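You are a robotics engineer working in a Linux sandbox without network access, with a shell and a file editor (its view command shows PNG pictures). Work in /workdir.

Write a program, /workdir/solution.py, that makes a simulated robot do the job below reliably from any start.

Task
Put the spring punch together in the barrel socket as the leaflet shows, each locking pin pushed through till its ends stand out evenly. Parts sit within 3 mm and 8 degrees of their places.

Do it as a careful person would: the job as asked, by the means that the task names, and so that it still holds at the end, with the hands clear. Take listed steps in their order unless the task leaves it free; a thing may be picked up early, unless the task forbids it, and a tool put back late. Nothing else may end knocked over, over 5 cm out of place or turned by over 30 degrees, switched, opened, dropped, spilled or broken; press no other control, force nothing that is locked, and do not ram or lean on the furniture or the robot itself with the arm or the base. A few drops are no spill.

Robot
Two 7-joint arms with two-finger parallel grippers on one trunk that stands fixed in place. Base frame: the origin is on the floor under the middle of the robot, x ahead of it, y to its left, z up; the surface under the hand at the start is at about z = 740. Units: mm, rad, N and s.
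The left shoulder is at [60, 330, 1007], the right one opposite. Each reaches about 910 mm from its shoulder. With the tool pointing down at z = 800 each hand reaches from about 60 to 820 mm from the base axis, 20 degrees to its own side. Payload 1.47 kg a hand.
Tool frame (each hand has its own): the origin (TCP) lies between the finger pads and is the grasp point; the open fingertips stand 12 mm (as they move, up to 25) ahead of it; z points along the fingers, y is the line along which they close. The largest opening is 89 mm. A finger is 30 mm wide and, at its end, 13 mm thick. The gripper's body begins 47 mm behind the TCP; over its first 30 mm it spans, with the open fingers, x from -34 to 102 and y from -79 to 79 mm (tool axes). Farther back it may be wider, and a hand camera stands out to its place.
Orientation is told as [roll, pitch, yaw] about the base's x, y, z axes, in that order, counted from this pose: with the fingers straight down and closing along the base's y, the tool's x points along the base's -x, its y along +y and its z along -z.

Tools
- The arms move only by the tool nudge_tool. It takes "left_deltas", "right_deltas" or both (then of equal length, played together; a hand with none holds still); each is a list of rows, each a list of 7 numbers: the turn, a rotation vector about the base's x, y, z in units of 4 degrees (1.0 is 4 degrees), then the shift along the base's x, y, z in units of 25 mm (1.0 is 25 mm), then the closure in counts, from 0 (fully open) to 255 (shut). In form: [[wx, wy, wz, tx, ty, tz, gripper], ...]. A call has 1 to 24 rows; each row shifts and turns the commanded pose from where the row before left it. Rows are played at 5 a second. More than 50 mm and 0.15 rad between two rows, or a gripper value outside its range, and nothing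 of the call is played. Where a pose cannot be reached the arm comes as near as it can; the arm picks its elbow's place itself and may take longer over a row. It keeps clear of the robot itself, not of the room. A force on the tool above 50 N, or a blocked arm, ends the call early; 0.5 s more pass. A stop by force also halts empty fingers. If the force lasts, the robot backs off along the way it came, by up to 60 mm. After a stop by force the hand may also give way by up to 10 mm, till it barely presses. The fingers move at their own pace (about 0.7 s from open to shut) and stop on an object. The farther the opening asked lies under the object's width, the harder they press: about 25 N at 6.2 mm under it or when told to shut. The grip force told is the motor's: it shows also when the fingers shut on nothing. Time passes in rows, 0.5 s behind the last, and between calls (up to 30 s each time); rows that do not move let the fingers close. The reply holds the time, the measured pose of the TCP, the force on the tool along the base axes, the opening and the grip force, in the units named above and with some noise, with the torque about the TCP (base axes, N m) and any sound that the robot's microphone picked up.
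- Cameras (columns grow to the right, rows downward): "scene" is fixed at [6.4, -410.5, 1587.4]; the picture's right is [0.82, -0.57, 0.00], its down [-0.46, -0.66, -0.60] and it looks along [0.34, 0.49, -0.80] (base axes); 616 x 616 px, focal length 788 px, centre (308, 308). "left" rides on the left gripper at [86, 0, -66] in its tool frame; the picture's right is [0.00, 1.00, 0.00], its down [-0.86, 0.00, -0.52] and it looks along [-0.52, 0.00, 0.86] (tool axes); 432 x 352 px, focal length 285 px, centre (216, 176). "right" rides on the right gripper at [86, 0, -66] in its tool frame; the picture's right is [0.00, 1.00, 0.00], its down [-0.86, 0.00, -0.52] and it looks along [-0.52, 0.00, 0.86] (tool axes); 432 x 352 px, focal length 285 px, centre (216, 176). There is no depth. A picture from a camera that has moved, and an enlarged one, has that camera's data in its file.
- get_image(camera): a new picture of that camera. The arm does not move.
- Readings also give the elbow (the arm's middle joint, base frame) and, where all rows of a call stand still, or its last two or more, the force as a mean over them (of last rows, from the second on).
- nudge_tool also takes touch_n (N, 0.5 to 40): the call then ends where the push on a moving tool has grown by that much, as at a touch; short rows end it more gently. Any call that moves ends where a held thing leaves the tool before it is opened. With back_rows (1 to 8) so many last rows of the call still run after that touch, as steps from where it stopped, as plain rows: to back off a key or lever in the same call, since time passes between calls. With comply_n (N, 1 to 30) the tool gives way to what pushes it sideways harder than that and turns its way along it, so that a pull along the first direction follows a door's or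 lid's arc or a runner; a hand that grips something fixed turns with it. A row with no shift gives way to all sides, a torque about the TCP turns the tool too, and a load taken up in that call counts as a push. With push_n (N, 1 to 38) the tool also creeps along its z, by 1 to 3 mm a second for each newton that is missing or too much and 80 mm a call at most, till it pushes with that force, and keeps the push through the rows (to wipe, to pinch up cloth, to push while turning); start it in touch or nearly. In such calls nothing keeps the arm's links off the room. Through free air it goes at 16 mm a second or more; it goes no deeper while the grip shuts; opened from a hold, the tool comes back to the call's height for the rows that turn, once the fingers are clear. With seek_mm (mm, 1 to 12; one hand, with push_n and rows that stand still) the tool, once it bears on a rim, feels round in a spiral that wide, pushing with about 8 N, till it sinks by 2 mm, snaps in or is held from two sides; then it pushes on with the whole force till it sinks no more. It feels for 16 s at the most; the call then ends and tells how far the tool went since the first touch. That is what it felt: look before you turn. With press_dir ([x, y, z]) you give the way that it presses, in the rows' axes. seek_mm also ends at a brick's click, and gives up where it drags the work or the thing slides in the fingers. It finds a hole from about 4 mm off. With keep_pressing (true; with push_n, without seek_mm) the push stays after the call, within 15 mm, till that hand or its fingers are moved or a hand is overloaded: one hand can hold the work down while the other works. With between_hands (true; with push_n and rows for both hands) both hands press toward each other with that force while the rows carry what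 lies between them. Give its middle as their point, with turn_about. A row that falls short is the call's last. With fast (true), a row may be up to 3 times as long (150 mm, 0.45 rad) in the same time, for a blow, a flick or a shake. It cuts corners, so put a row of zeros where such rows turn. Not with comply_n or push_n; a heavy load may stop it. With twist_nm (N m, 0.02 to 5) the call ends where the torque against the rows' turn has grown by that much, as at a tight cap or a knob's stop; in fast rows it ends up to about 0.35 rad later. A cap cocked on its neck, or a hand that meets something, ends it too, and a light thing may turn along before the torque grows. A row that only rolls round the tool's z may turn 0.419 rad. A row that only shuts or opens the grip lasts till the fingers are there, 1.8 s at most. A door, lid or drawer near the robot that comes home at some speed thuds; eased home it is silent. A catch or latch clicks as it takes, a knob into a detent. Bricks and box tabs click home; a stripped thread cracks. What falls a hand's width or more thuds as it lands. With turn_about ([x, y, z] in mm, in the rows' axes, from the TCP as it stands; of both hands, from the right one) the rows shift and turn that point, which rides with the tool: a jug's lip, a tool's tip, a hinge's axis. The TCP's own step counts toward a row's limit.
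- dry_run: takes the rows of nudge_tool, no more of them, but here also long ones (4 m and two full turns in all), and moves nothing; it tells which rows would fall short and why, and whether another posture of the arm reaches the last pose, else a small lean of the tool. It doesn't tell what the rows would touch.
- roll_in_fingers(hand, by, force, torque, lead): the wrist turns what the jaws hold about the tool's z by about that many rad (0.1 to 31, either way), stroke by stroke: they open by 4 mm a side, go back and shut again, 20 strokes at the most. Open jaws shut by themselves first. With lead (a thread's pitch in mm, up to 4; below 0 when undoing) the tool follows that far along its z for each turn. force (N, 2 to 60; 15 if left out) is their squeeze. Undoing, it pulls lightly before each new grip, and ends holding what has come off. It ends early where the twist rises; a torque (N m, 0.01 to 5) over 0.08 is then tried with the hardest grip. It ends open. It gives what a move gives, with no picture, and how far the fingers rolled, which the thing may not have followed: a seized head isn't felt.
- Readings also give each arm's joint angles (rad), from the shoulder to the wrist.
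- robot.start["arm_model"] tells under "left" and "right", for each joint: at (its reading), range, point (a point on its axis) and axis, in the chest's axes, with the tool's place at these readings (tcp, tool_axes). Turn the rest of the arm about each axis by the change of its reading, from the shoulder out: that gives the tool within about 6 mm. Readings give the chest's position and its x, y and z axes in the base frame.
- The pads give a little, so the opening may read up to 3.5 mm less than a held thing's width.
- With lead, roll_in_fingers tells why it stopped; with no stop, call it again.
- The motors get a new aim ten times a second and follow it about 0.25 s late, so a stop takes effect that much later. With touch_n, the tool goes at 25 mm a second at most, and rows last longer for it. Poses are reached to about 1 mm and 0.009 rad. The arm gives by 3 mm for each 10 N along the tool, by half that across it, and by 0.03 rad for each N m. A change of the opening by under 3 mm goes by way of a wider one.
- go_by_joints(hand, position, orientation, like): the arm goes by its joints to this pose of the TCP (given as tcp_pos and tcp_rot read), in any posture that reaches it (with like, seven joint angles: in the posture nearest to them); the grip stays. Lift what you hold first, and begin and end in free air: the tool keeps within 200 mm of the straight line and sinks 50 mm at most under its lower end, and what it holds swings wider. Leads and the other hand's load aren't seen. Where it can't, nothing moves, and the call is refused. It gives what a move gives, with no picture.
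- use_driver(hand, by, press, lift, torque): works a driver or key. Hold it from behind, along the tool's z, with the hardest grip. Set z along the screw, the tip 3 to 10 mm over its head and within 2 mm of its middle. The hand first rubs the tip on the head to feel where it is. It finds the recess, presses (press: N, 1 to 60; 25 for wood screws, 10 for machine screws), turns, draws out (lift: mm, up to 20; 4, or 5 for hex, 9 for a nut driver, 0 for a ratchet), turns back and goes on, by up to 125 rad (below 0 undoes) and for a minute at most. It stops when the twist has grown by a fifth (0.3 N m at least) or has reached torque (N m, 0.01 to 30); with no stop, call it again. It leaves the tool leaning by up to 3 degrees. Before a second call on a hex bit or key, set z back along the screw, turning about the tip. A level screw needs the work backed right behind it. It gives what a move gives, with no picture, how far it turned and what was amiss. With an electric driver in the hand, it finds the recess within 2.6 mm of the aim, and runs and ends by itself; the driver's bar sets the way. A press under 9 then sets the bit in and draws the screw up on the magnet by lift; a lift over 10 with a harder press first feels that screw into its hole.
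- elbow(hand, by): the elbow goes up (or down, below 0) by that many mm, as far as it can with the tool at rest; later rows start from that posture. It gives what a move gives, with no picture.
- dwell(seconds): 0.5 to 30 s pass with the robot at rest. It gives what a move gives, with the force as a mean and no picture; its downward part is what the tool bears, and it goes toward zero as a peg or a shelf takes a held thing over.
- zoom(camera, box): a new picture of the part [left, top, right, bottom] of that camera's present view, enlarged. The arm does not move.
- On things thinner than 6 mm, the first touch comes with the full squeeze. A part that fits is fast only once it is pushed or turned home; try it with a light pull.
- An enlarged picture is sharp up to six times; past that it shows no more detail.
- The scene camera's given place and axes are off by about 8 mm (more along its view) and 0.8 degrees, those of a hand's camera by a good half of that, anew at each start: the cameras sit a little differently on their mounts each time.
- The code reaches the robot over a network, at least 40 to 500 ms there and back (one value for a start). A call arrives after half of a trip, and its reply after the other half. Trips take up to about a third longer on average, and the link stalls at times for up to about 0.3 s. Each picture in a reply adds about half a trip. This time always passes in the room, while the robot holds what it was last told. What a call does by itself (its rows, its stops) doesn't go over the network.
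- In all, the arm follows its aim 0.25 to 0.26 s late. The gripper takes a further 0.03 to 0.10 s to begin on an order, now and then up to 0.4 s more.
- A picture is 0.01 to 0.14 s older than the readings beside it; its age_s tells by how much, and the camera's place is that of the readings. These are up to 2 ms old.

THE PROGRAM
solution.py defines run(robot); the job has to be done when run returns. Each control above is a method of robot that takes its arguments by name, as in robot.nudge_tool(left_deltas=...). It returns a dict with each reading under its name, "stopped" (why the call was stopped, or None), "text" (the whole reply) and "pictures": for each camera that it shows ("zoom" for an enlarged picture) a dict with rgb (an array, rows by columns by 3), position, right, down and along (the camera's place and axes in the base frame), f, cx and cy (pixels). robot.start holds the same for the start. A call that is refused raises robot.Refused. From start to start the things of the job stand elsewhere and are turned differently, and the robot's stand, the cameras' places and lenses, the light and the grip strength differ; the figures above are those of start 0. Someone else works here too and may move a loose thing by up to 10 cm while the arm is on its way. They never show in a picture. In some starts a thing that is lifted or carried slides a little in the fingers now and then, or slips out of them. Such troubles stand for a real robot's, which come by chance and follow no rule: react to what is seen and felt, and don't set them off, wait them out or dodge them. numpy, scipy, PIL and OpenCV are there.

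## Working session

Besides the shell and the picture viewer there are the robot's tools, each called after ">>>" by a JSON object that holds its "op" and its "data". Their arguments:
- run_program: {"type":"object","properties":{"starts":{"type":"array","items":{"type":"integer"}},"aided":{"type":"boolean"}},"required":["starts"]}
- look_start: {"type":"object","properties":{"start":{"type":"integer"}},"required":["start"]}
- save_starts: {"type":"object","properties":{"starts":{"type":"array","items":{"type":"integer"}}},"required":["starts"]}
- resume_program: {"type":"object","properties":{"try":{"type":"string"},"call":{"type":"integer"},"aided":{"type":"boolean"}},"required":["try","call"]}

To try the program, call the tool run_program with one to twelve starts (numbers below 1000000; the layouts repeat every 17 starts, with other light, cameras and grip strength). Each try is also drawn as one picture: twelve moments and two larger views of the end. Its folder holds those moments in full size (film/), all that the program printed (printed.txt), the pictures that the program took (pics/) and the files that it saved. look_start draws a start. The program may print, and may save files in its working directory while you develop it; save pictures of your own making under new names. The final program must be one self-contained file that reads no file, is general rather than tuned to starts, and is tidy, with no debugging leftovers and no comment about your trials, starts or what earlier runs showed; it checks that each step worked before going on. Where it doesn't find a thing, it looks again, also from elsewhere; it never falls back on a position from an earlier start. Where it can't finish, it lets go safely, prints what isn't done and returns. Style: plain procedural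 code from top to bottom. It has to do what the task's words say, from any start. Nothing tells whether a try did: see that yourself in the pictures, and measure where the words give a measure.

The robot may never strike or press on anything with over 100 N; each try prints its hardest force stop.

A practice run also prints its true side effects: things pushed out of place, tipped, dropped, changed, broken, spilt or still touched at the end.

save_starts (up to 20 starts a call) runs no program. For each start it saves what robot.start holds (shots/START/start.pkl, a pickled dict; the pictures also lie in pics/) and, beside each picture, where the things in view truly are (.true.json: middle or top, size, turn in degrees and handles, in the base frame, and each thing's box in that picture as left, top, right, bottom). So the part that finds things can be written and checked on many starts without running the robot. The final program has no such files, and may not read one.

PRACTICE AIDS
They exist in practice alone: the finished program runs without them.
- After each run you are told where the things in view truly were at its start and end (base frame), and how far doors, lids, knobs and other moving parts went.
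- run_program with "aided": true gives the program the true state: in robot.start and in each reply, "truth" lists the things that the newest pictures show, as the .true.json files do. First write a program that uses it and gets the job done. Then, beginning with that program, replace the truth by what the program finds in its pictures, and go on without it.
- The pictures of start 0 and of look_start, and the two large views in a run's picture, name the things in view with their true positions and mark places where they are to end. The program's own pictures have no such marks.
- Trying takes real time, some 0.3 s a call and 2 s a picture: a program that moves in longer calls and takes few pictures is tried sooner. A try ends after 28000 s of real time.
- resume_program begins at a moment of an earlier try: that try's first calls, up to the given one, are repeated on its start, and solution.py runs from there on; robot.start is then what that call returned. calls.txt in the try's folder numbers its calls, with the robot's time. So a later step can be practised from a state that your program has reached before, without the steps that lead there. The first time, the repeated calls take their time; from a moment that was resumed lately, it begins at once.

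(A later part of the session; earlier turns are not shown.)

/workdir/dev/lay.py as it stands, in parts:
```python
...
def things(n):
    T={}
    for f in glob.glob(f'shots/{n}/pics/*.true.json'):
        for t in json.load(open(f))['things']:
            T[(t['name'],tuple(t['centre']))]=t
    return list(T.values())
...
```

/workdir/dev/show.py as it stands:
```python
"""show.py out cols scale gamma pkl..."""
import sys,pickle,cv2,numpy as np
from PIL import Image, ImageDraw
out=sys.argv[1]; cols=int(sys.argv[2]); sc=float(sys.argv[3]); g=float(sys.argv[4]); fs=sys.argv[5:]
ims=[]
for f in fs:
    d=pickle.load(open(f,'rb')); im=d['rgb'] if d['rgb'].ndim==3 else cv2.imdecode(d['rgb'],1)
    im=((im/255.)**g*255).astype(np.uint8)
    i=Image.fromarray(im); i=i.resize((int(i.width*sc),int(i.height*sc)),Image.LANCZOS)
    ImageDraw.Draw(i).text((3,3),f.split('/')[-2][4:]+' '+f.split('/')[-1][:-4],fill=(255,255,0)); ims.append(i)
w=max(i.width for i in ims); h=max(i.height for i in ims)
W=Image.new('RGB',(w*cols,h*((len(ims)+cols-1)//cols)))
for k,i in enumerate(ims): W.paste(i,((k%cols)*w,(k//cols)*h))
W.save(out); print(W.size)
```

```bash
cd /workdir && for f in t8 t10 t13 t14 t15 t16 t3; do echo "#### $f"; cat /tmp/$f.py; done; cat dev/fake.py
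```

```text
#### t8
from off import *
import time
g=program('a_head','b_motion','c_cam','d_fit','d_stock'); globals().update({k:v for k,v in g.items() if k[0]!='_'})
NAMES = {"drilled barrel": "barrel", "return spring": "return spring", "pointed plunger": "plunger","locking pin": "pin", "outer spring": "outer spring", "brass collar": "collar"}
cell.bench=740.
for run in [RUNS[int(i)] for i in sys.argv[1:]] or RUNS:
    t0=time.time()
    V=ready(g,first_survey(run),cal=False); tr={}
    for v in V:
        for t in v.truth: tr[t['name'],tuple(t['centre'])]=t
    T=lambda n:[t for t in tr.values() if t['name']==n and abs(t['centre'][1])<480][0]
    find_bench(V); o=run[-8:]+' x>%d'%cell.outline[:,0].min()
    for name,args in (('leaflet',(leaflet_outline,'paper',5,420,30)),('socket',(socket_outline,'green',8,116,60)),('pin rest',(rest_outline,'black',8,84,64)),('plunger stand',(stand_outline,'pine',20,176,64))):
        f=find_fixture(V,*args)
        if name=='socket': c,yaw=CALS[run,'left'][6:9],90
        else: c,yaw=np.array(T(name)['centre'],float),T(name)['yaw']
        if name=='leaflet': c=c-96*heading(np.radians(yaw+90))
        if name=='pin rest': yaw+=90
        o+=' | %s '%name[:7]+('NONE' if f is None else '%s %.0f'%((f[0]-c)[:2].round(),wrap(np.degrees(azimuth(f[1]))-yaw,360 if name in('leaflet','plunger stand') else 180)))+str(cell.note[[0,1,2]] if len(cell.note)>2 else cell.note)
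    print(o,'%.1fs'%(time.time()-t0))
#### t10
from off import *
import time
g=program('a_head','b_motion','c_cam','d_fit','d_stock'); globals().update({k:v for k,v in g.items() if k[0]!='_'})
cell.bench=740.
for run in [RUNS[int(i)] for i in sys.argv[1:]] or RUNS:
    t0=time.time(); cell.fixtures={}
    V=ready(g,first_survey(run)); tr=truths(V)
    find_bench(V); find_fixtures(V); note_socket(CALS[run,'left'][6:9],np.pi/2); hide_solids(V,cell.fixtures['socket'][1:]); o=run[-8:]+' %d'%len(cell.fixtures)
    for kind in ('barrel','plunger','collar','outer spring','pin','pin','return spring'):
        p=find_part(V,kind); n=np.sort(cell.note)[::-1]
        if p is None: o+=' | %s NONE %s'%(kind[:3],n[:2]); continue
        if kind!='collar': hide_solids(V,part_solids(p))
        e,t=versus(p,tr); tilt=np.degrees(np.arccos(abs(p.axis[2])))
        rest=[x for x in n if x<n[0]-.03][:1]
        o+=' | %s %s t%.0f %.2f/%.2f'%(kind[:3],' '.join('%.0f'%x for x in e),tilt,n[0],(rest+[0])[0])
    print(o,'%.0fs'%(time.time()-t0),flush=True)
#### t13
from off import *
g=program('a_head','b_motion','c_cam','d_fit','d_stock'); globals().update({k:v for k,v in g.items() if k[0]!='_'})
cell.bench=740.
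rng=np.random.default_rng(1)
def true_part(t):
    kind = NAMES[t["name"]]; yaw, tilt = np.radians([t["yaw"], t["tilt"]])
    return new_part(kind,np.array(t['centre'],float),heading(yaw) if kind == "pin" else heading(yaw - np.pi / 2) * np.sin(tilt) + Z * np.cos(tilt))
def aimed(v,kind):
    ts=[t for t in v.truth if NAMES.get(t['name'])==kind]
    return min(ts,key=lambda t:np.linalg.norm(project(v,np.array(t['centre'],float))-[216,176])) if ts else None
if __name__=='__main__':
  ZT={'barrel':782.5,'plunger':816,'return spring':768,'outer spring':759,'collar':744,'pin':743}
  KS=[k for k in SIZE if not sys.argv[1:] or sys.argv[1] in k]
  for kind in KS:
    E=[];ims=[]
    for run in RUNS:
        for v in ready(g,views(run,'sight_'+kind.replace(' ',''))):
            t=aimed(v,kind)
            if t is None or (kind!='pin' and t['tilt']>3): continue
            p=true_part(t)
            if np.abs(project(v,top_of(p) if kind in DRILLED else p.middle)-[216,176]).max()>90 or abs(p.middle[2]-ZT[kind])>1: continue
            p.middle[2]=ZT[kind]; q=moved(p,np.eye(3),rng.normal(size=3)*[2,2,0])
            if kind=='pin': q.axis=turn(rng.normal()*.05*Z)@q.axis
            r=refit(q,[v],(3,3,0),(0,0,.1),(8,4,2,1.2))
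            e=(r.middle-p.middle)@v.tool; sc=seen(r,[v])
            E.append([e[0],e[1],np.degrees(wrap(azimuth(r.axis)-azimuth(p.axis),np.pi)) if kind=='pin' else 0,sc])
            ims.append((np.hypot(e[0],e[1]),overlay(g,v,[part_outline(r,v.place,stands(r))],text='%s %s %.2f'%(v.file[-30:-4],e[:2],sc))))
    E=np.array(E); print(kind,len(E),'mean',E.mean(0),'sd',E.std(0),'max',np.abs(E).max(0),'min score',np.sort(E[:,3])[:3])
    ims.sort(key=lambda a:-a[0]); pickle.dump([i for _,i in ims[:18//len(KS)]],open('/tmp/w_%s.pkl'%kind,'wb'))
  sheet([cv2.resize(i,None,fx=.72,fy=.72,interpolation=cv2.INTER_AREA) for k in KS for i in pickle.load(open('/tmp/w_%s.pkl'%k,'rb'))],6)
#### t14
import sys; sys.path.insert(0,'/tmp')
from t13 import *
ims=[]
for kind in DRILLED:
  E=[]
  for run in RUNS:
    A=ready(g,views(run,'azimuth_'+kind)); groups=[]
    for v in A:
        if groups and v.call-groups[-1][-1].call<9 and len(groups[-1])<2: groups[-1].append(v)
        else: groups.append([v])
    for V in groups:
        t=aimed(V[0],kind); p=true_part(t)
        q=moved(p,np.eye(3),rng.normal(size=3)*2)
        r=refit(q,V,(3,3,3),(0,0,0),(8,4,2,1.2))
        b=find_bore(r,V); prof=np.array(cell.note); k=prof.argmax(); second=np.roll(prof,-k)[8:-7].max()
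        if b is None: print('none',V[0].file,prof.max()); continue
        e0=np.degrees(wrap(azimuth(b)-np.radians(t['yaw']),np.pi)); r.bore=b
        v=max(V,key=lambda v:abs(unit((v.place-r.middle)*[1,1,0])@b))
        r2=refit(r,[v],(1,1,0),(0,0,.1),(2,1.2))
        e1=np.degrees(wrap(azimuth(r2.bore)-np.radians(t['yaw']),np.pi))
        E.append([*(r.middle-p.middle),seen(r,V),e0,e1,prof.max(),second/prof.max(),len(V)])
        ims.append((abs(e1),overlay(g,v,[part_outline(r2,v.place,True)],text='%s %.1f %.1f'%(v.file[-30:-4],e0,e1))))
  E=np.array(E); print(kind,len(E),'\n mean',E.mean(0),'\n sd',E.std(0),'\n max',E.max(0),'\n min',E.min(0))
ims.sort(key=lambda a:-a[0]); sheet([cv2.resize(i,None,fx=.72,fy=.72,interpolation=cv2.INTER_AREA) for _,i in ims[:6]],6)
#### t15
import sys; sys.path.insert(0,'/tmp')
from t13 import *
KS=[k for k in SIZE if not sys.argv[2:] or sys.argv[2] in k]; out=[]
for kind in KS:
  E=[];ims=[]
  for run in RUNS[6:]:
    for v in ready(g,views(run,sys.argv[1]+'_'+kind.replace(' ',''))):
        t=aimed(v,kind)
        if t is None or v.held is None: continue
        p=moved(Record(**v.held),v.tool,v.tcp); tm=np.array(t['centre'],float)
        if np.linalg.norm(tm-p.middle)>30 or (kind!='pin' and not stands(p)): continue
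        p.bore=None
        if sys.argv[1]=='hold':
            drops=np.arange(-4,30,1.5)
            sc=[mean_strength(part_outline(moved(p,np.eye(3),-d*Z),v.place,stands(p)),v,1) for d in drops]
            q=moved(p,np.eye(3),-drops[np.argmax(sc)]*Z)
            r=refit(q,[v],(.3,.3,2),(0,0,0),(2,1.2))
        else:
            r=refit(p,[v],(2,2,0),(0,0,0.03),(4,2,1.2))
        e=(r.middle-tm)@v.tool; ms=mean_strength(part_outline(r,v.place,stands(r)),v,1)
        E.append([*e,seen(r,[v]),ms,*((p.middle-tm)@v.tool)])
        ims.append((np.linalg.norm(e),overlay(g,v,[part_outline(r,v.place,stands(r))],text='%s %s %.2f'%(v.file[-28:-4],e.round(1),ms))))
  E=np.array(E); print(kind,len(E),'\n mean',E.mean(0),'\n sd',E.std(0),'\n max',E.max(0),'\n min',E.min(0))
  ims.sort(key=lambda a:-a[0]); out+=[i for _,i in ims[:18//len(KS)]]
sheet([cv2.resize(i,None,fx=.72,fy=.72,interpolation=cv2.INTER_AREA) for i in out],6)
#### t16
import sys; sys.path.insert(0,'/tmp')
from t13 import *
def stubs(centre,line,radius,excess,eye):
    edges=[]
    for side in (1,-1):
        out=side*line; reach=20+side*excess
        if reach>radius+2: edges+=rod_outline('steel',centre+(reach-.6)*out,centre+(radius+1)*out,3,eye,True)[:3]
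    return edges
ims=[]
for number in (0,1):
  E=[]
  for run in RUNS:
    for v in ready(g,views(run,'even%d'%number)):
        c=np.array([*CALS[run,v.hand][6:8],740+(82,146)[number]]); radius=(12.5,9)[number]
        ts=[t for t in v.truth if t['name']=='locking pin' and np.linalg.norm(t['centre']-c)<20]
        if not ts: continue
        true=ts[0]['centre'][1]-c[1]
        ex=np.arange(-16,16,.25)
        sc=np.array([sum(mean_strength([e],v,.5) for e in stubs(c,Y,radius,x,v.place)[2::3]) for x in ex])
        k=sc.argmax(); second=sc[np.abs(ex-ex[k])>2].max()
        top=ex[sc>.95*sc[k]].mean()
        E.append([top-true,sc[k],second,true,support(lambda w:stubs(c,Y,radius,top,w.place),[v])])
        ims.append((abs(top-true)+second/sc[k],overlay(g,v,[stubs(c,Y,radius,top,v.place)],text='%s %s'%(v.file[-22:-4],np.array(E[-1])))))
  E=np.array(E); print(number,len(E),'\n mean',E.mean(0),'\n sd',E.std(0),'\n max',E.max(0),'\n min',E.min(0))
ims.sort(key=lambda a:-a[0]); sheet([cv2.resize(i,None,fx=.72,fy=.72,interpolation=cv2.INTER_AREA) for _,i in ims[:12]],6)
for run in RUNS[6:]:
    o=run[-8:]
    for tag in ('bore_barrel','bore_returnspring'):
        for v in ready(g,views(run,tag))[-1:]:
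            c=np.array([*CALS[run,v.hand][6:8],740+62.])
            o+=' '+str(np.array([sample(v.shades['light'],project(v,arc_edge('',c,Z,X,r)[1])[None]).mean() for r in (2,3,4,5,6,7,8,9)]))
    for tag,kind,z in (('fitted_outerspring','outer spring',854),('fitted_collar','collar',877),('fitted_barrel','barrel',792.5),('fitted_plunger','plunger',828)):
        for v in ready(g,views(run,tag))[-1:]:
            p=refit(new_part(kind,np.array([*CALS[run,v.hand][6:8],z])),[v],(1,1,0),(0,0,0),(3,1.5))
            o+=' %s %.2f/%.2f'%(kind[:3],seen(p,[v]),mean_strength(part_outline(p,v.place,True),v,1))
    print(o)
#### t3
from off import *
import time
g=program('a_head','b_motion','c_cam','d_fit'); globals().update({k:v for k,v in g.items() if k[0]!='_'})
ims=[];D=[]
for run in RUNS[::2]:
  for hand in HANDS:
    V=[v for v in views(run,'cal') if v.hand==hand]
    for v in V: v.place,v.axes=camera_pose(v,np.zeros(6)); develop(v); v.f0=v.focal
    s=np.round(V[0].socket)
    def model(x,view):
        view.place,view.axes=camera_pose(view,x[:6]); view.focal=view.f0*(1+x[16])
        g['PLATE']=x[10:13]; g['BLOCK']=x[13:16]
        return socket_outline(x[6:9],heading(x[9]),view.place)
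    x0=np.array([0,0,0,0,0,0,*s,np.pi/2,116,60,8,50,46,22,0])
    x=fit(model,V,x0,[4,4,4,.01,.01,.01,3,3,0,.03,0,0,0,0,0,0,0],(12,8,5,3,1.5))
    x1=fit(model,V,x,[4,4,4,.01,.01,.01,3,3,0,.03,2,2,2,2,2,2,0.0],(1.5,1.5,1))
    x2=fit(model,V,x,[4,4,4,.01,.01,.01,3,3,0,.03,0,0,0,0,0,0,0.01],(1.5,1.5,1))
    res=[]
    for v in V:
        model(x1,v); m=lambda y,view: socket_outline(x1[6:9]+y[:3]@v.axes,heading(x1[9]+y[3]),view.place)
        res.append(fit(m,[v],np.zeros(4),[2,2,4,.03],(1.5,1)))
    res=np.array(res)
    print(run[-8:],hand[0],x[:3],x[3:6]*1e3,x[6:8]-s[:2],round(np.degrees(x[9]),2),'| f',round(x2[16]*1e3,1),x1[10:16],'res',np.sqrt((res**2).mean(0))*[1,1,1,1e3])
    D.append(x1[10:16])
    ims.append(overlay(g,V[len(ims)%len(V)],[model(x,V[len(ims)%len(V)])]))
print(np.mean(D,0),np.std(D,0))
sheet(ims[:12],4)
"""kinematic stand-in of the robot for planner tests: python3 dev/fake.py solution.py layouts"""
import sys,pickle,json,glob,os,numpy as np,time
sys.path.insert(0,'/workdir/dev'); from lay import things
src=open(sys.argv[1]).read()
os.makedirs('/tmp/fake',exist_ok=True)
for n in map(int,sys.argv[2:]):
    os.chdir('/workdir'); G={}; exec(src,G)
    d=pickle.load(open(f'shots/{n}/start.pkl','rb')); d['arm_model']=eval(open('runs/002_start1/printed.txt').read().split('\n')[1])
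    T=things(n); os.chdir('/tmp/fake')
    class R:
        Refused=Exception
        start=d
        def __init__(s): s.r={k:v for k,v in d.items() if k!='pictures'}; s.r['truth']=T; s.r['text']=''; s.cmd={}; s.hold={}
        def pic(s,key):
            return {**s.r,'pictures':{key:dict(rgb=np.zeros((2,2,3),np.uint8),f=285,cx=216,cy=176)}}
        def get_image(s,camera): return s.pic(camera)
        def zoom(s,camera,box): return s.pic('zoom')
        def go_by_joints(s,hand,position,orientation,like):
            s.r[hand+'_joint angles']=like; s.cmd.pop(hand,None); s.r['time_s']+=3; return dict(s.r)
        def nudge_tool(s,**kw):
            h='left' if 'left_deltas' in kw else 'right'; q=np.array(s.r[h+'_joint angles'])
            if h not in s.cmd: s.cmd[h]=G['arm_chain'](h,q)[2:]
            p,A=s.cmd[h]
            for row in kw[h+'_deltas']:
                assert np.linalg.norm(row[:3])*np.radians(4)<=.15 and np.linalg.norm(row[3:6])<=2,row
                p=p+np.array(row[3:6])*25; A=G['turn'](np.array(row[:3])*np.radians(4))@A
                q2=G['solve_arm'](h,p,A,q)
                if not G['within_limits'](h,q2,0): print('  FAKE: short',h,p,q2)
                if q2 is not None: q=q2
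                s.r['time_s']+=.2
            s.r['time_s']+=.9
            s.cmd[h]=(p,A); s.r[h+'_joint angles']=q.tolist(); w=max(0,88.9-.35*row[6])
            s.r[h+'_elbow']=G['arm_chain'](h,q)[0][3]
            if row[6]<255: s.hold.pop(h,None)
            elif h not in s.hold:
                for t in T:
                    if t['name'] in G['NAMES']:
                        pt=G['true_part'](t); k=G['in_tool'](pt,p,A)
                        if min(G['distance_to'](so,np.array([[x,0,z] for x in(-15,-12,0,12) for z in (15,22,24)])).min() for so in G['part_solids'](k))<1:
                            s.hold[h]=(t,k,A@G['DOWN'],t['yaw']); break
            if h in s.hold:
                t,k,A0,y0=s.hold[h]; w=2*G['SIZE'][k.kind][0]; t['centre']=(p+A@k.middle).tolist(); ax=A@k.axis
                if k.kind=='pin' : t['yaw']=np.degrees(G['azimuth'](ax))
                elif abs(ax[2])<.7: t['yaw']=np.degrees(G['azimuth'](ax))+90; t['tilt']=90
                else: t['yaw']=y0+np.degrees(G['turn_vector'](A@G['DOWN']@A0.T)[2]); t['tilt']=np.degrees(np.arccos(min(1,abs(ax[2]))))
            for t in T:
                if t['name']=='return spring' and h not in s.hold and t['centre'][2]>800 and not s.hold: t['centre'][2]=778
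                if t['name']=='locking pin' and not s.hold and t['centre'][2]>800: t['centre'][:2]=G['cell'].socket[:2].tolist()
            s.r[h+'_grip_width']=w; s.r['stopped']=None
            return dict(s.r)
    print('#### layout',n); t=time.time()
    G['keep']=lambda tag,view,**k:view
    G['run'](R()); print('cpu',round(time.time()-t))
```

View /workdir/start0/pics/000_scene.png

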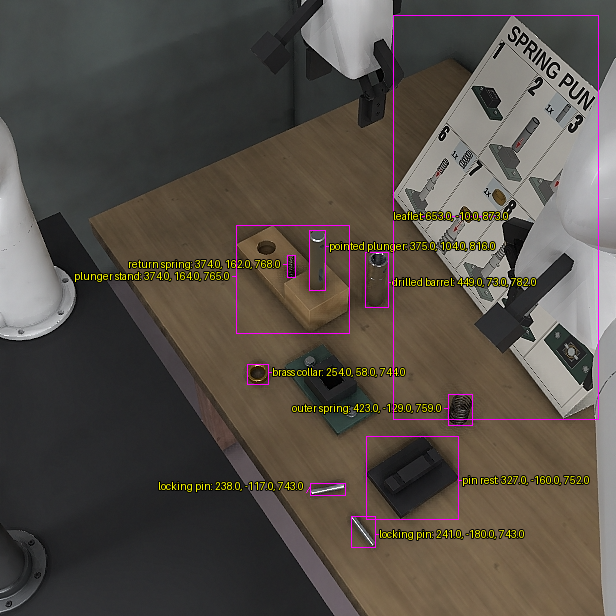

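```bash
cd /workdir && cat dev/lay.py; cat > /tmp/l1.py <<'E'
import sys; sys.path.insert(0,'/workdir/dev')
from lay import things
import numpy as np
for n in range(17):
    T=things(n); r=[t for t in T if t['name']=='pin rest' and abs(t['centre'][1])<480][0]; s=np.array(r['centre'][:2])+[-9.7,150.4]
    print(n,s.round(),' '.join('%s(%d,%d,%d|%d,%d)'%(t['name'].split()[-1][:4]+t['name'][0],*(np.array(t['centre'][:2])-s),t['centre'][2]-740,t['yaw'],t.get('tilt',0)) for t in T if abs(t['centre'][1])<520 and t['name']!='pin rest'))
E
./py /tmp/l1.py; sed -n 1,40p runs/018_start108/printed.txt | cut -c1-220
```

```text
import json,glob,sys
def things(n):
    T={}
    for f in glob.glob(f'shots/{n}/pics/*.true.json'):
        for t in json.load(open(f))['things']:
            T[(t['name'],tuple(t['centre']))]=t
    return list(T.values())
if __name__=='__main__':
  for n in range(17):
    s=f'{n}: '
    for t in sorted(things(n),key=lambda t:t['name']):
        if t['name'] in('scrap tray',) or abs(t['centre'][1])>480: continue
        c=t['centre']; s+=f"{t['name'].split()[0][:4]}{t['name'].split()[-1][:3]}({c[0]:.0f},{c[1]:.0f},{c[2]:.0f}|{t['yaw']:.0f}{'/'+str(t['tilt']) if t['tilt'] and 'pin' not in t['name'] else ''}) "
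    print(s)
0 [317. -10.] barrd(131,82,42|-78,0) sprir(56,171,28|-88,0) plunp(57,113,76|-88,0) pinl(-76,-170,3|-90,0) sprio(105,-119,19|65,0) collb(-63,67,4|-128,0) pinl(-79,-107,3|158,0) stanp(56,173,25|-88,0) leafl(335,0,133|-99,0)
1 [ 317. -110.] barrd(94,349,42|-179,0) sprir(-34,211,28|-69,0) plunp(-13,157,76|-69,0) pinl(67,-89,3|111,0) sprio(28,72,19|70,0) collb(2,-83,4|68,0) pinl(-68,47,3|-32,0) stanp(-35,213,25|-69,0) leafl(297,-8,133|-98,0)
2 [ 317. -110.] barrd(-101,-24,13|-91,90) sprir(68,200,28|-127,0) plunp(33,154,76|-127,0) pinl(159,-5,3|112,11) sprio(108,19,19|-4,0) collb(163,-18,7|143,15) pinl(-55,147,3|-5,0) stanp(69,201,25|-127,0) leafl(315,41,133|-84,0)
3 [ 317. -110.] barrd(164,172,42|-71,0) sprir(76,150,28|-82,0) plunp(84,93,76|-82,0) pinl(-40,-260,3|80,0) sprio(57,-44,19|-125,0) collb(-74,152,4|90,0) pinl(-69,54,3|-101,0) leafl(290,-100,133|-82,0) stanp(76,152,25|-82,0)
4 [317. -10.] barrd(-70,-44,42|-76,0) sprir(-37,156,28|-80,0) plunp(-27,99,76|-80,0) pinl(-37,-270,3|-154,0) sprio(143,271,19|112,0) collb(-88,-125,4|99,0) pinl(-93,-152,3|151,124) leafl(188,-51,133|-89,0) stanp(-37,158,25|-80,0)
5 [ 317. -110.] barrd(-46,158,42|78,0) sprir(111,186,28|-110,0) plunp(91,131,76|-110,0) pinl(-57,-260,3|33,0) sprio(-2,129,19|-83,0) collb(-22,81,4|-14,0) pinl(-67,18,3|-34,0) leafl(336,32,133|-103,0) stanp(112,188,25|-110,0)
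6 [317. -10.] barrd(-29,102,42|26,0) sprir(36,223,28|-99,0) plunp(28,166,76|-99,0) pinl(-11,34,11|-19,56) sprio(111,169,19|-172,0) collb(-91,-53,4|-71,0) pinl(78,-68,3|44,0) leafl(240,-99,133|-86,0) stanp(36,225,25|-99,0)
7 [317. -60.] barrd(-91,157,42|-25,0) sprir(48,223,28|-76,0) plunp(62,167,76|-76,0) pinl(75,-8,3|-170,0) sprio(-80,-54,19|-57,0) collb(134,233,4|122,0) pinl(71,102,3|-20,0) leafl(246,-115,133|-93,0) stanp(47,225,25|-76,0)
8 [ 317. -110.] barrd(183,206,42|-69,0) sprir(44,219,28|-91,0) plunp(43,161,76|-91,0) pinl(-38,183,3|-112,0) sprio(56,-71,19|3,0) collb(2,-79,4|-18,0) pinl(-84,8,3|-30,0) stanp(44,221,25|-91,0) leafl(293,-129,133|-82,0)
9 [ 317. -110.] barrd(-50,256,42|180,0) sprir(24,149,28|-91,0) plunp(23,91,76|-91,0) pinl(93,-194,3|141,0) sprio(132,145,19|124,0) collb(-62,101,4|26,0) pinl(-95,-45,3|140,0) leafl(297,86,133|-91,0) stanp(24,151,25|-91,0)
10 [ 317. -110.] barrd(67,18,42|10,0) sprir(59,179,28|-90,0) plunp(59,121,76|-90,0) pinl(-58,158,3|6,0) sprio(-72,219,19|-22,0) collb(97,-66,4|78,0) pinl(-51,112,3|-57,0) leafl(275,-98,133|-93,0) stanp(59,181,25|-90,0)
11 [ 317. -110.] barrd(-98,-47,42|125,0) sprir(86,182,28|-83,0) plunp(93,125,76|-83,0) pinl(52,-233,3|26,0) sprio(-34,229,19|-144,0) collb(-23,331,4|-145,0) pinl(91,-15,3|-90,0) stanp(86,184,25|-83,0) leafl(290,68,133|-80,0)
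12 [317. -10.] barrd(129,-39,42|171,0) sprir(72,133,28|-119,0) plunp(43,82,76|-119,0) pinl(107,-235,3|-1,0) sprio(-73,139,19|151,0) collb(109,-151,4|-44,0) pinl(-57,-64,3|-115,0) leafl(271,95,133|-87,0) stanp(73,135,25|-119,0)
13 [367. -10.] barrd(97,58,42|-86,0) sprir(-3,234,28|-108,0) plunp(-20,178,76|-108,0) pinl(-69,88,3|155,0) sprio(60,0,19|62,0) collb(1,94,4|-155,0) pinl(-66,-222,3|-163,0) stanp(-2,236,25|-108,0) leafl(303,54,133|-77,0)
14 [567.  40.] barrd(-69,55,42|28,0) sprir(104,136,28|-108,0) plunp(86,81,76|-108,0) pinl(-18,124,3|-139,0) sprio(-72,3,19|-85,0) collb(52,-36,4|35,0) pinl(115,-119,3|-5,0) stanp(105,138,25|-108,0)
15 [ 317. -110.] barrd(-80,170,42|130,0) sprir(58,201,28|-99,0) plunp(49,144,76|-99,0) pinl(-77,27,3|138,0) sprio(153,-3,19|146,0) collb(144,108,4|-136,0) pinl(105,-19,3|130,0) stanp(58,203,25|-99,0) leafl(326,-80,133|-83,0)
16 [367. -10.] barrd(19,96,42|-21,0) sprir(30,229,28|-72,0) plunp(48,173,76|-72,0) pinl(93,-248,3|-126,0) sprio(156,-61,19|108,0) collb(175,330,4|-19,0) pinl(145,113,3|-123,0) stanp(29,231,25|-72,0) leafl(332,43,133|-97,0)
survey: [('barrel', [288.0, 93.0, 782.0]), ('return spring', [354.0, 214.0, 768.0]), ('plunger', [346.0, 157.0, 816.0]), ('pin', [306.0, 25.0, 751.0]), ('outer spring', [429.0, 160.0, 759.0]), ('collar', [226.0, -63.0, 7
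== room t 115.5 call 88
  azimuth barrel 26
  hold barrel False believed [ 0.3  0.  42.6] [  0.1   0.  -57.3] true [ 0.3  0.3 41.6] tilt 0 yaw 191 w 24.9 call 105
  hold barrel lifted believed [ 0.3  0.  42.6] [  0.1   0.  -57.3] true [ 0.3  0.1 42.8] tilt 0 yaw 191 w 24.9 call 107
  hold barrel True believed [ 0.3  0.  42.6] [  0.1   0.  -57.3] true [-0.6 -0.2 42.2] tilt 0 yaw 191 w 24.9 call 109
  hold pin False believed [27.8  0.  21.6] [57.3  0.   0.1] true [27.2  0.2 21.6] tilt 48 yaw 181 w 6.2 call 126
  hold pin lifted believed [27.8  0.  21.6] [57.3  0.   0.1] true [28.   0.3 22. ] tilt 48 yaw 181 w 6.2 call 128
  hold pin True believed [27.8  0.  21.6] [57.3  0.   0.1] true [27.2 -0.5 22.3] tilt 48 yaw 180 w 6.2 call 131
== barrel t 194.8 call 137
  hold barrel False believed [ 0.2  0.  43.1] [ -0.2   0.  -57.3] true [-0.   0.2 42.1] tilt 1 yaw 175 w 24.8 call 149
  hold barrel lifted believed [ 0.2  0.  43.1] [ -0.2   0.  -57.3] true [-0.1 -0.  42.5] tilt 1 yaw 175 w 24.8 call 151
  hold barrel True believed [ 0.2  0.  43.1] [ -0.2   0.  -57.3] true [-0.3 -0.5 42.2] tilt 0 yaw 175 w 24.8 call 154
touch at [317.5 -10.2 810.3]
touch at [317.4  -9.6 808.9]
seated at [318.2  -7.5 795.4] [-1.5, -1.2, -1.8]
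  fitted barrel (array([-0.3, -0.4, -0.5]), 0) call 184
== return spring t 250.0 call 184
  hold return spring False believed [ 0.   0.  40.3] [ -0.1   0.  -57.3] true [-0.7  0.6 40.3] tilt 2 yaw 157 w 9.8 call 197
  hold return spring lifted believed [ 0.   0.  40.3] [ -0.1   0.  -57.3] true [-0.4  1.1 40.1] tilt 2 yaw 157 w 9.8 call 199
  hold return spring True believed [ 0.   0.  40.3] [ -0.1   0.  -57.3] true [-0.9 -0.2 40.9] tilt 2 yaw 157 w 9.8 call 201
seated at [316.5  -9.8 819.4] [0.7, 0.5, 0.1]
  fitted return spring (array([-0.3, -1.4,  0. ]), 0) call 218
== plunger t 293.1 call 218
  azimuth plunger -99
  hold plunger False believed [ 0.1  0.  70.1] [ -0.1   0.  -57.3] true [ 0.1  0.6 70.1] tilt 0 yaw 6 w 18.1 call 237
  hold plunger lifted believed [ 0.1  0.  70.1] [ -0.1   0.  -57.3] true [-0.1 -0.6 91.3] tilt 0 yaw 7 w 18.1 call 239
   SLID [-0.1 -0.6 21.2]
   STOP 240 stopped in row 7 (left hand): the held thing left the tool; the commanded pose is now the measured one
   NOTE 240 heard: thud, thud
SETBACK stopped in row 7 (left hand): the held thing left the tool; the commanded pose is now the measured one call 240
survey: [('plunger', [206.0, -122.0, 749.0]), ('pin', [392.0, 80.0, 743.0]), ('outer spring', [429.0, 160.0, 759.0]), ('collar', [218.0, -57.0, 744.0]), ('pin', [396.0, -78.0, 743.0])] ['robot', 'stand', 'leaflet', 'rest
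== plunger t 371.5 call 290
  hold plunger False believed [-18.2   0.   16.5] [57.3  0.   0. ] true [-19.    0.9  16.5] tilt 90 yaw 270 w 18.0 call 303
  hold plunger lifted believed [-18.2   0.   16.5] [57.3  0.   0. ] true [-19.1   0.2  16.7] tilt 94 yaw 263 w 18.0 call 305
  hold plunger True believed [-18.2   0.   16.5] [57.3  0.   0. ] true [-18.2   1.1  17. ] tilt 98 yaw 257 w 18.0 call 312
  hold plunger False believed [11.8  0.  40.7] [-39.8   0.  -41.2] true [11.8  0.1 40.7] tilt 90 yaw 90 w 18.0 call 330
   STOP 331 stopped in row 8 (left hand): the held thing left the tool; the commanded pose is now the measured one
SETBACK stopped in row 8 (left hand): the held thing left the tool; the commanded pose is now the measured one call 331
survey: [('plunger', [513.0, 203.0, 749.0]), ('pin', [392.0, 80.0, 743.0]), ('outer spring', [429.0, 160.0, 759.0]), ('collar', [218.0, -57.0, 744.0]), ('pin', [396.0, -78.0, 743.0])] ['robot', 'stand', 'leaflet', 'rest'
```

```bash
cd /workdir && ls runs/017_start2/ | tr '\n' ' ' | cut -c1-1500; ./py dev/show.py /tmp/a.png 3 1.3 0.7 $(ls runs/017_start2/v*sight_barrel.pkl | head -2) $(ls runs/017_start2/v*azimuth_barrel.pkl | head -1); ls runs | tr '\n' ' '
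```

```text
calls.txt film film.png pics printed.txt solution.py v001_survey.pkl v002_tile.pkl v003_tile.pkl v004_tile.pkl v005_survey.pkl v006_tile.pkl v007_tile.pkl v008_tile.pkl v009_survey.pkl v010_tile.pkl v011_tile.pkl v012_tile.pkl v013_survey.pkl v014_tile.pkl v015_tile.pkl v016_tile.pkl v017_survey.pkl v018_tile.pkl v019_tile.pkl v020_tile.pkl v021_survey.pkl v022_tile.pkl v023_tile.pkl v024_tile.pkl v025_survey.pkl v026_tile.pkl v027_tile.pkl v028_tile.pkl v029_survey.pkl v030_tile.pkl v031_tile.pkl v032_tile.pkl v033_cal.pkl v034_cal.pkl v035_cal.pkl v036_cal.pkl v037_cal.pkl v038_cal.pkl v039_cal.pkl v040_cal.pkl v041_cal.pkl v042_cal.pkl v043_cal.pkl v044_cal.pkl v045_cal.pkl v046_cal.pkl v047_sightwide_barrel.pkl v048_sight_barrel.pkl v049_sightwide_barrel.pkl v050_sight_barrel.pkl v051_holdwide_barrel.pkl v052_gripped_barrel.pkl v053_after.pkl v054_survey.pkl v055_survey.pkl v056_survey.pkl v057_survey.pkl v058_survey.pkl v059_survey.pkl v060_survey.pkl v061_survey.pkl v062_sightwide_barrel.pkl v063_sight_barrel.pkl v064_sightwide_barrel.pkl v065_sight_barrel.pkl v066_holdwide_barrel.pkl v067_gripped_barrel.pkl v068_holdwide_barrel.pkl v069_hold_barrel.pkl v070_sightwide_barrel.pkl v071_sight_barrel.pkl v072_sightwide_barrel.pkl v073_sight_barrel.pkl v074_holdwide_barrel.pkl v075_gripped_barrel.pkl v076_holdwide_barrel.pkl v077_hold_barrel.pkl v078_sightwide_barrel.pkl v079_sight_barrel.pkl v080_azimuth_barrel.pkl v081_azimuth_barrel.pkl v082_sightwide_barrel.pkl v083_sigh
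(1683, 457)
002_start1 003_start2 005_start0 006_start0 007_start0 008_start0 009_start0 010_start0 011_start0 012_start0 013_start0 013_start1 013_start5 014_start0 015_start2 016_start0 017_start0 017_start1 017_start2 017_start3 017_start5 017_start6 018_start106 018_start108 018_start109 018_start110 018_start111 018_start112 018_start113 018_start114 018_start115 018_start116 018_start117 018_start118 019_start109 019_start5 
```

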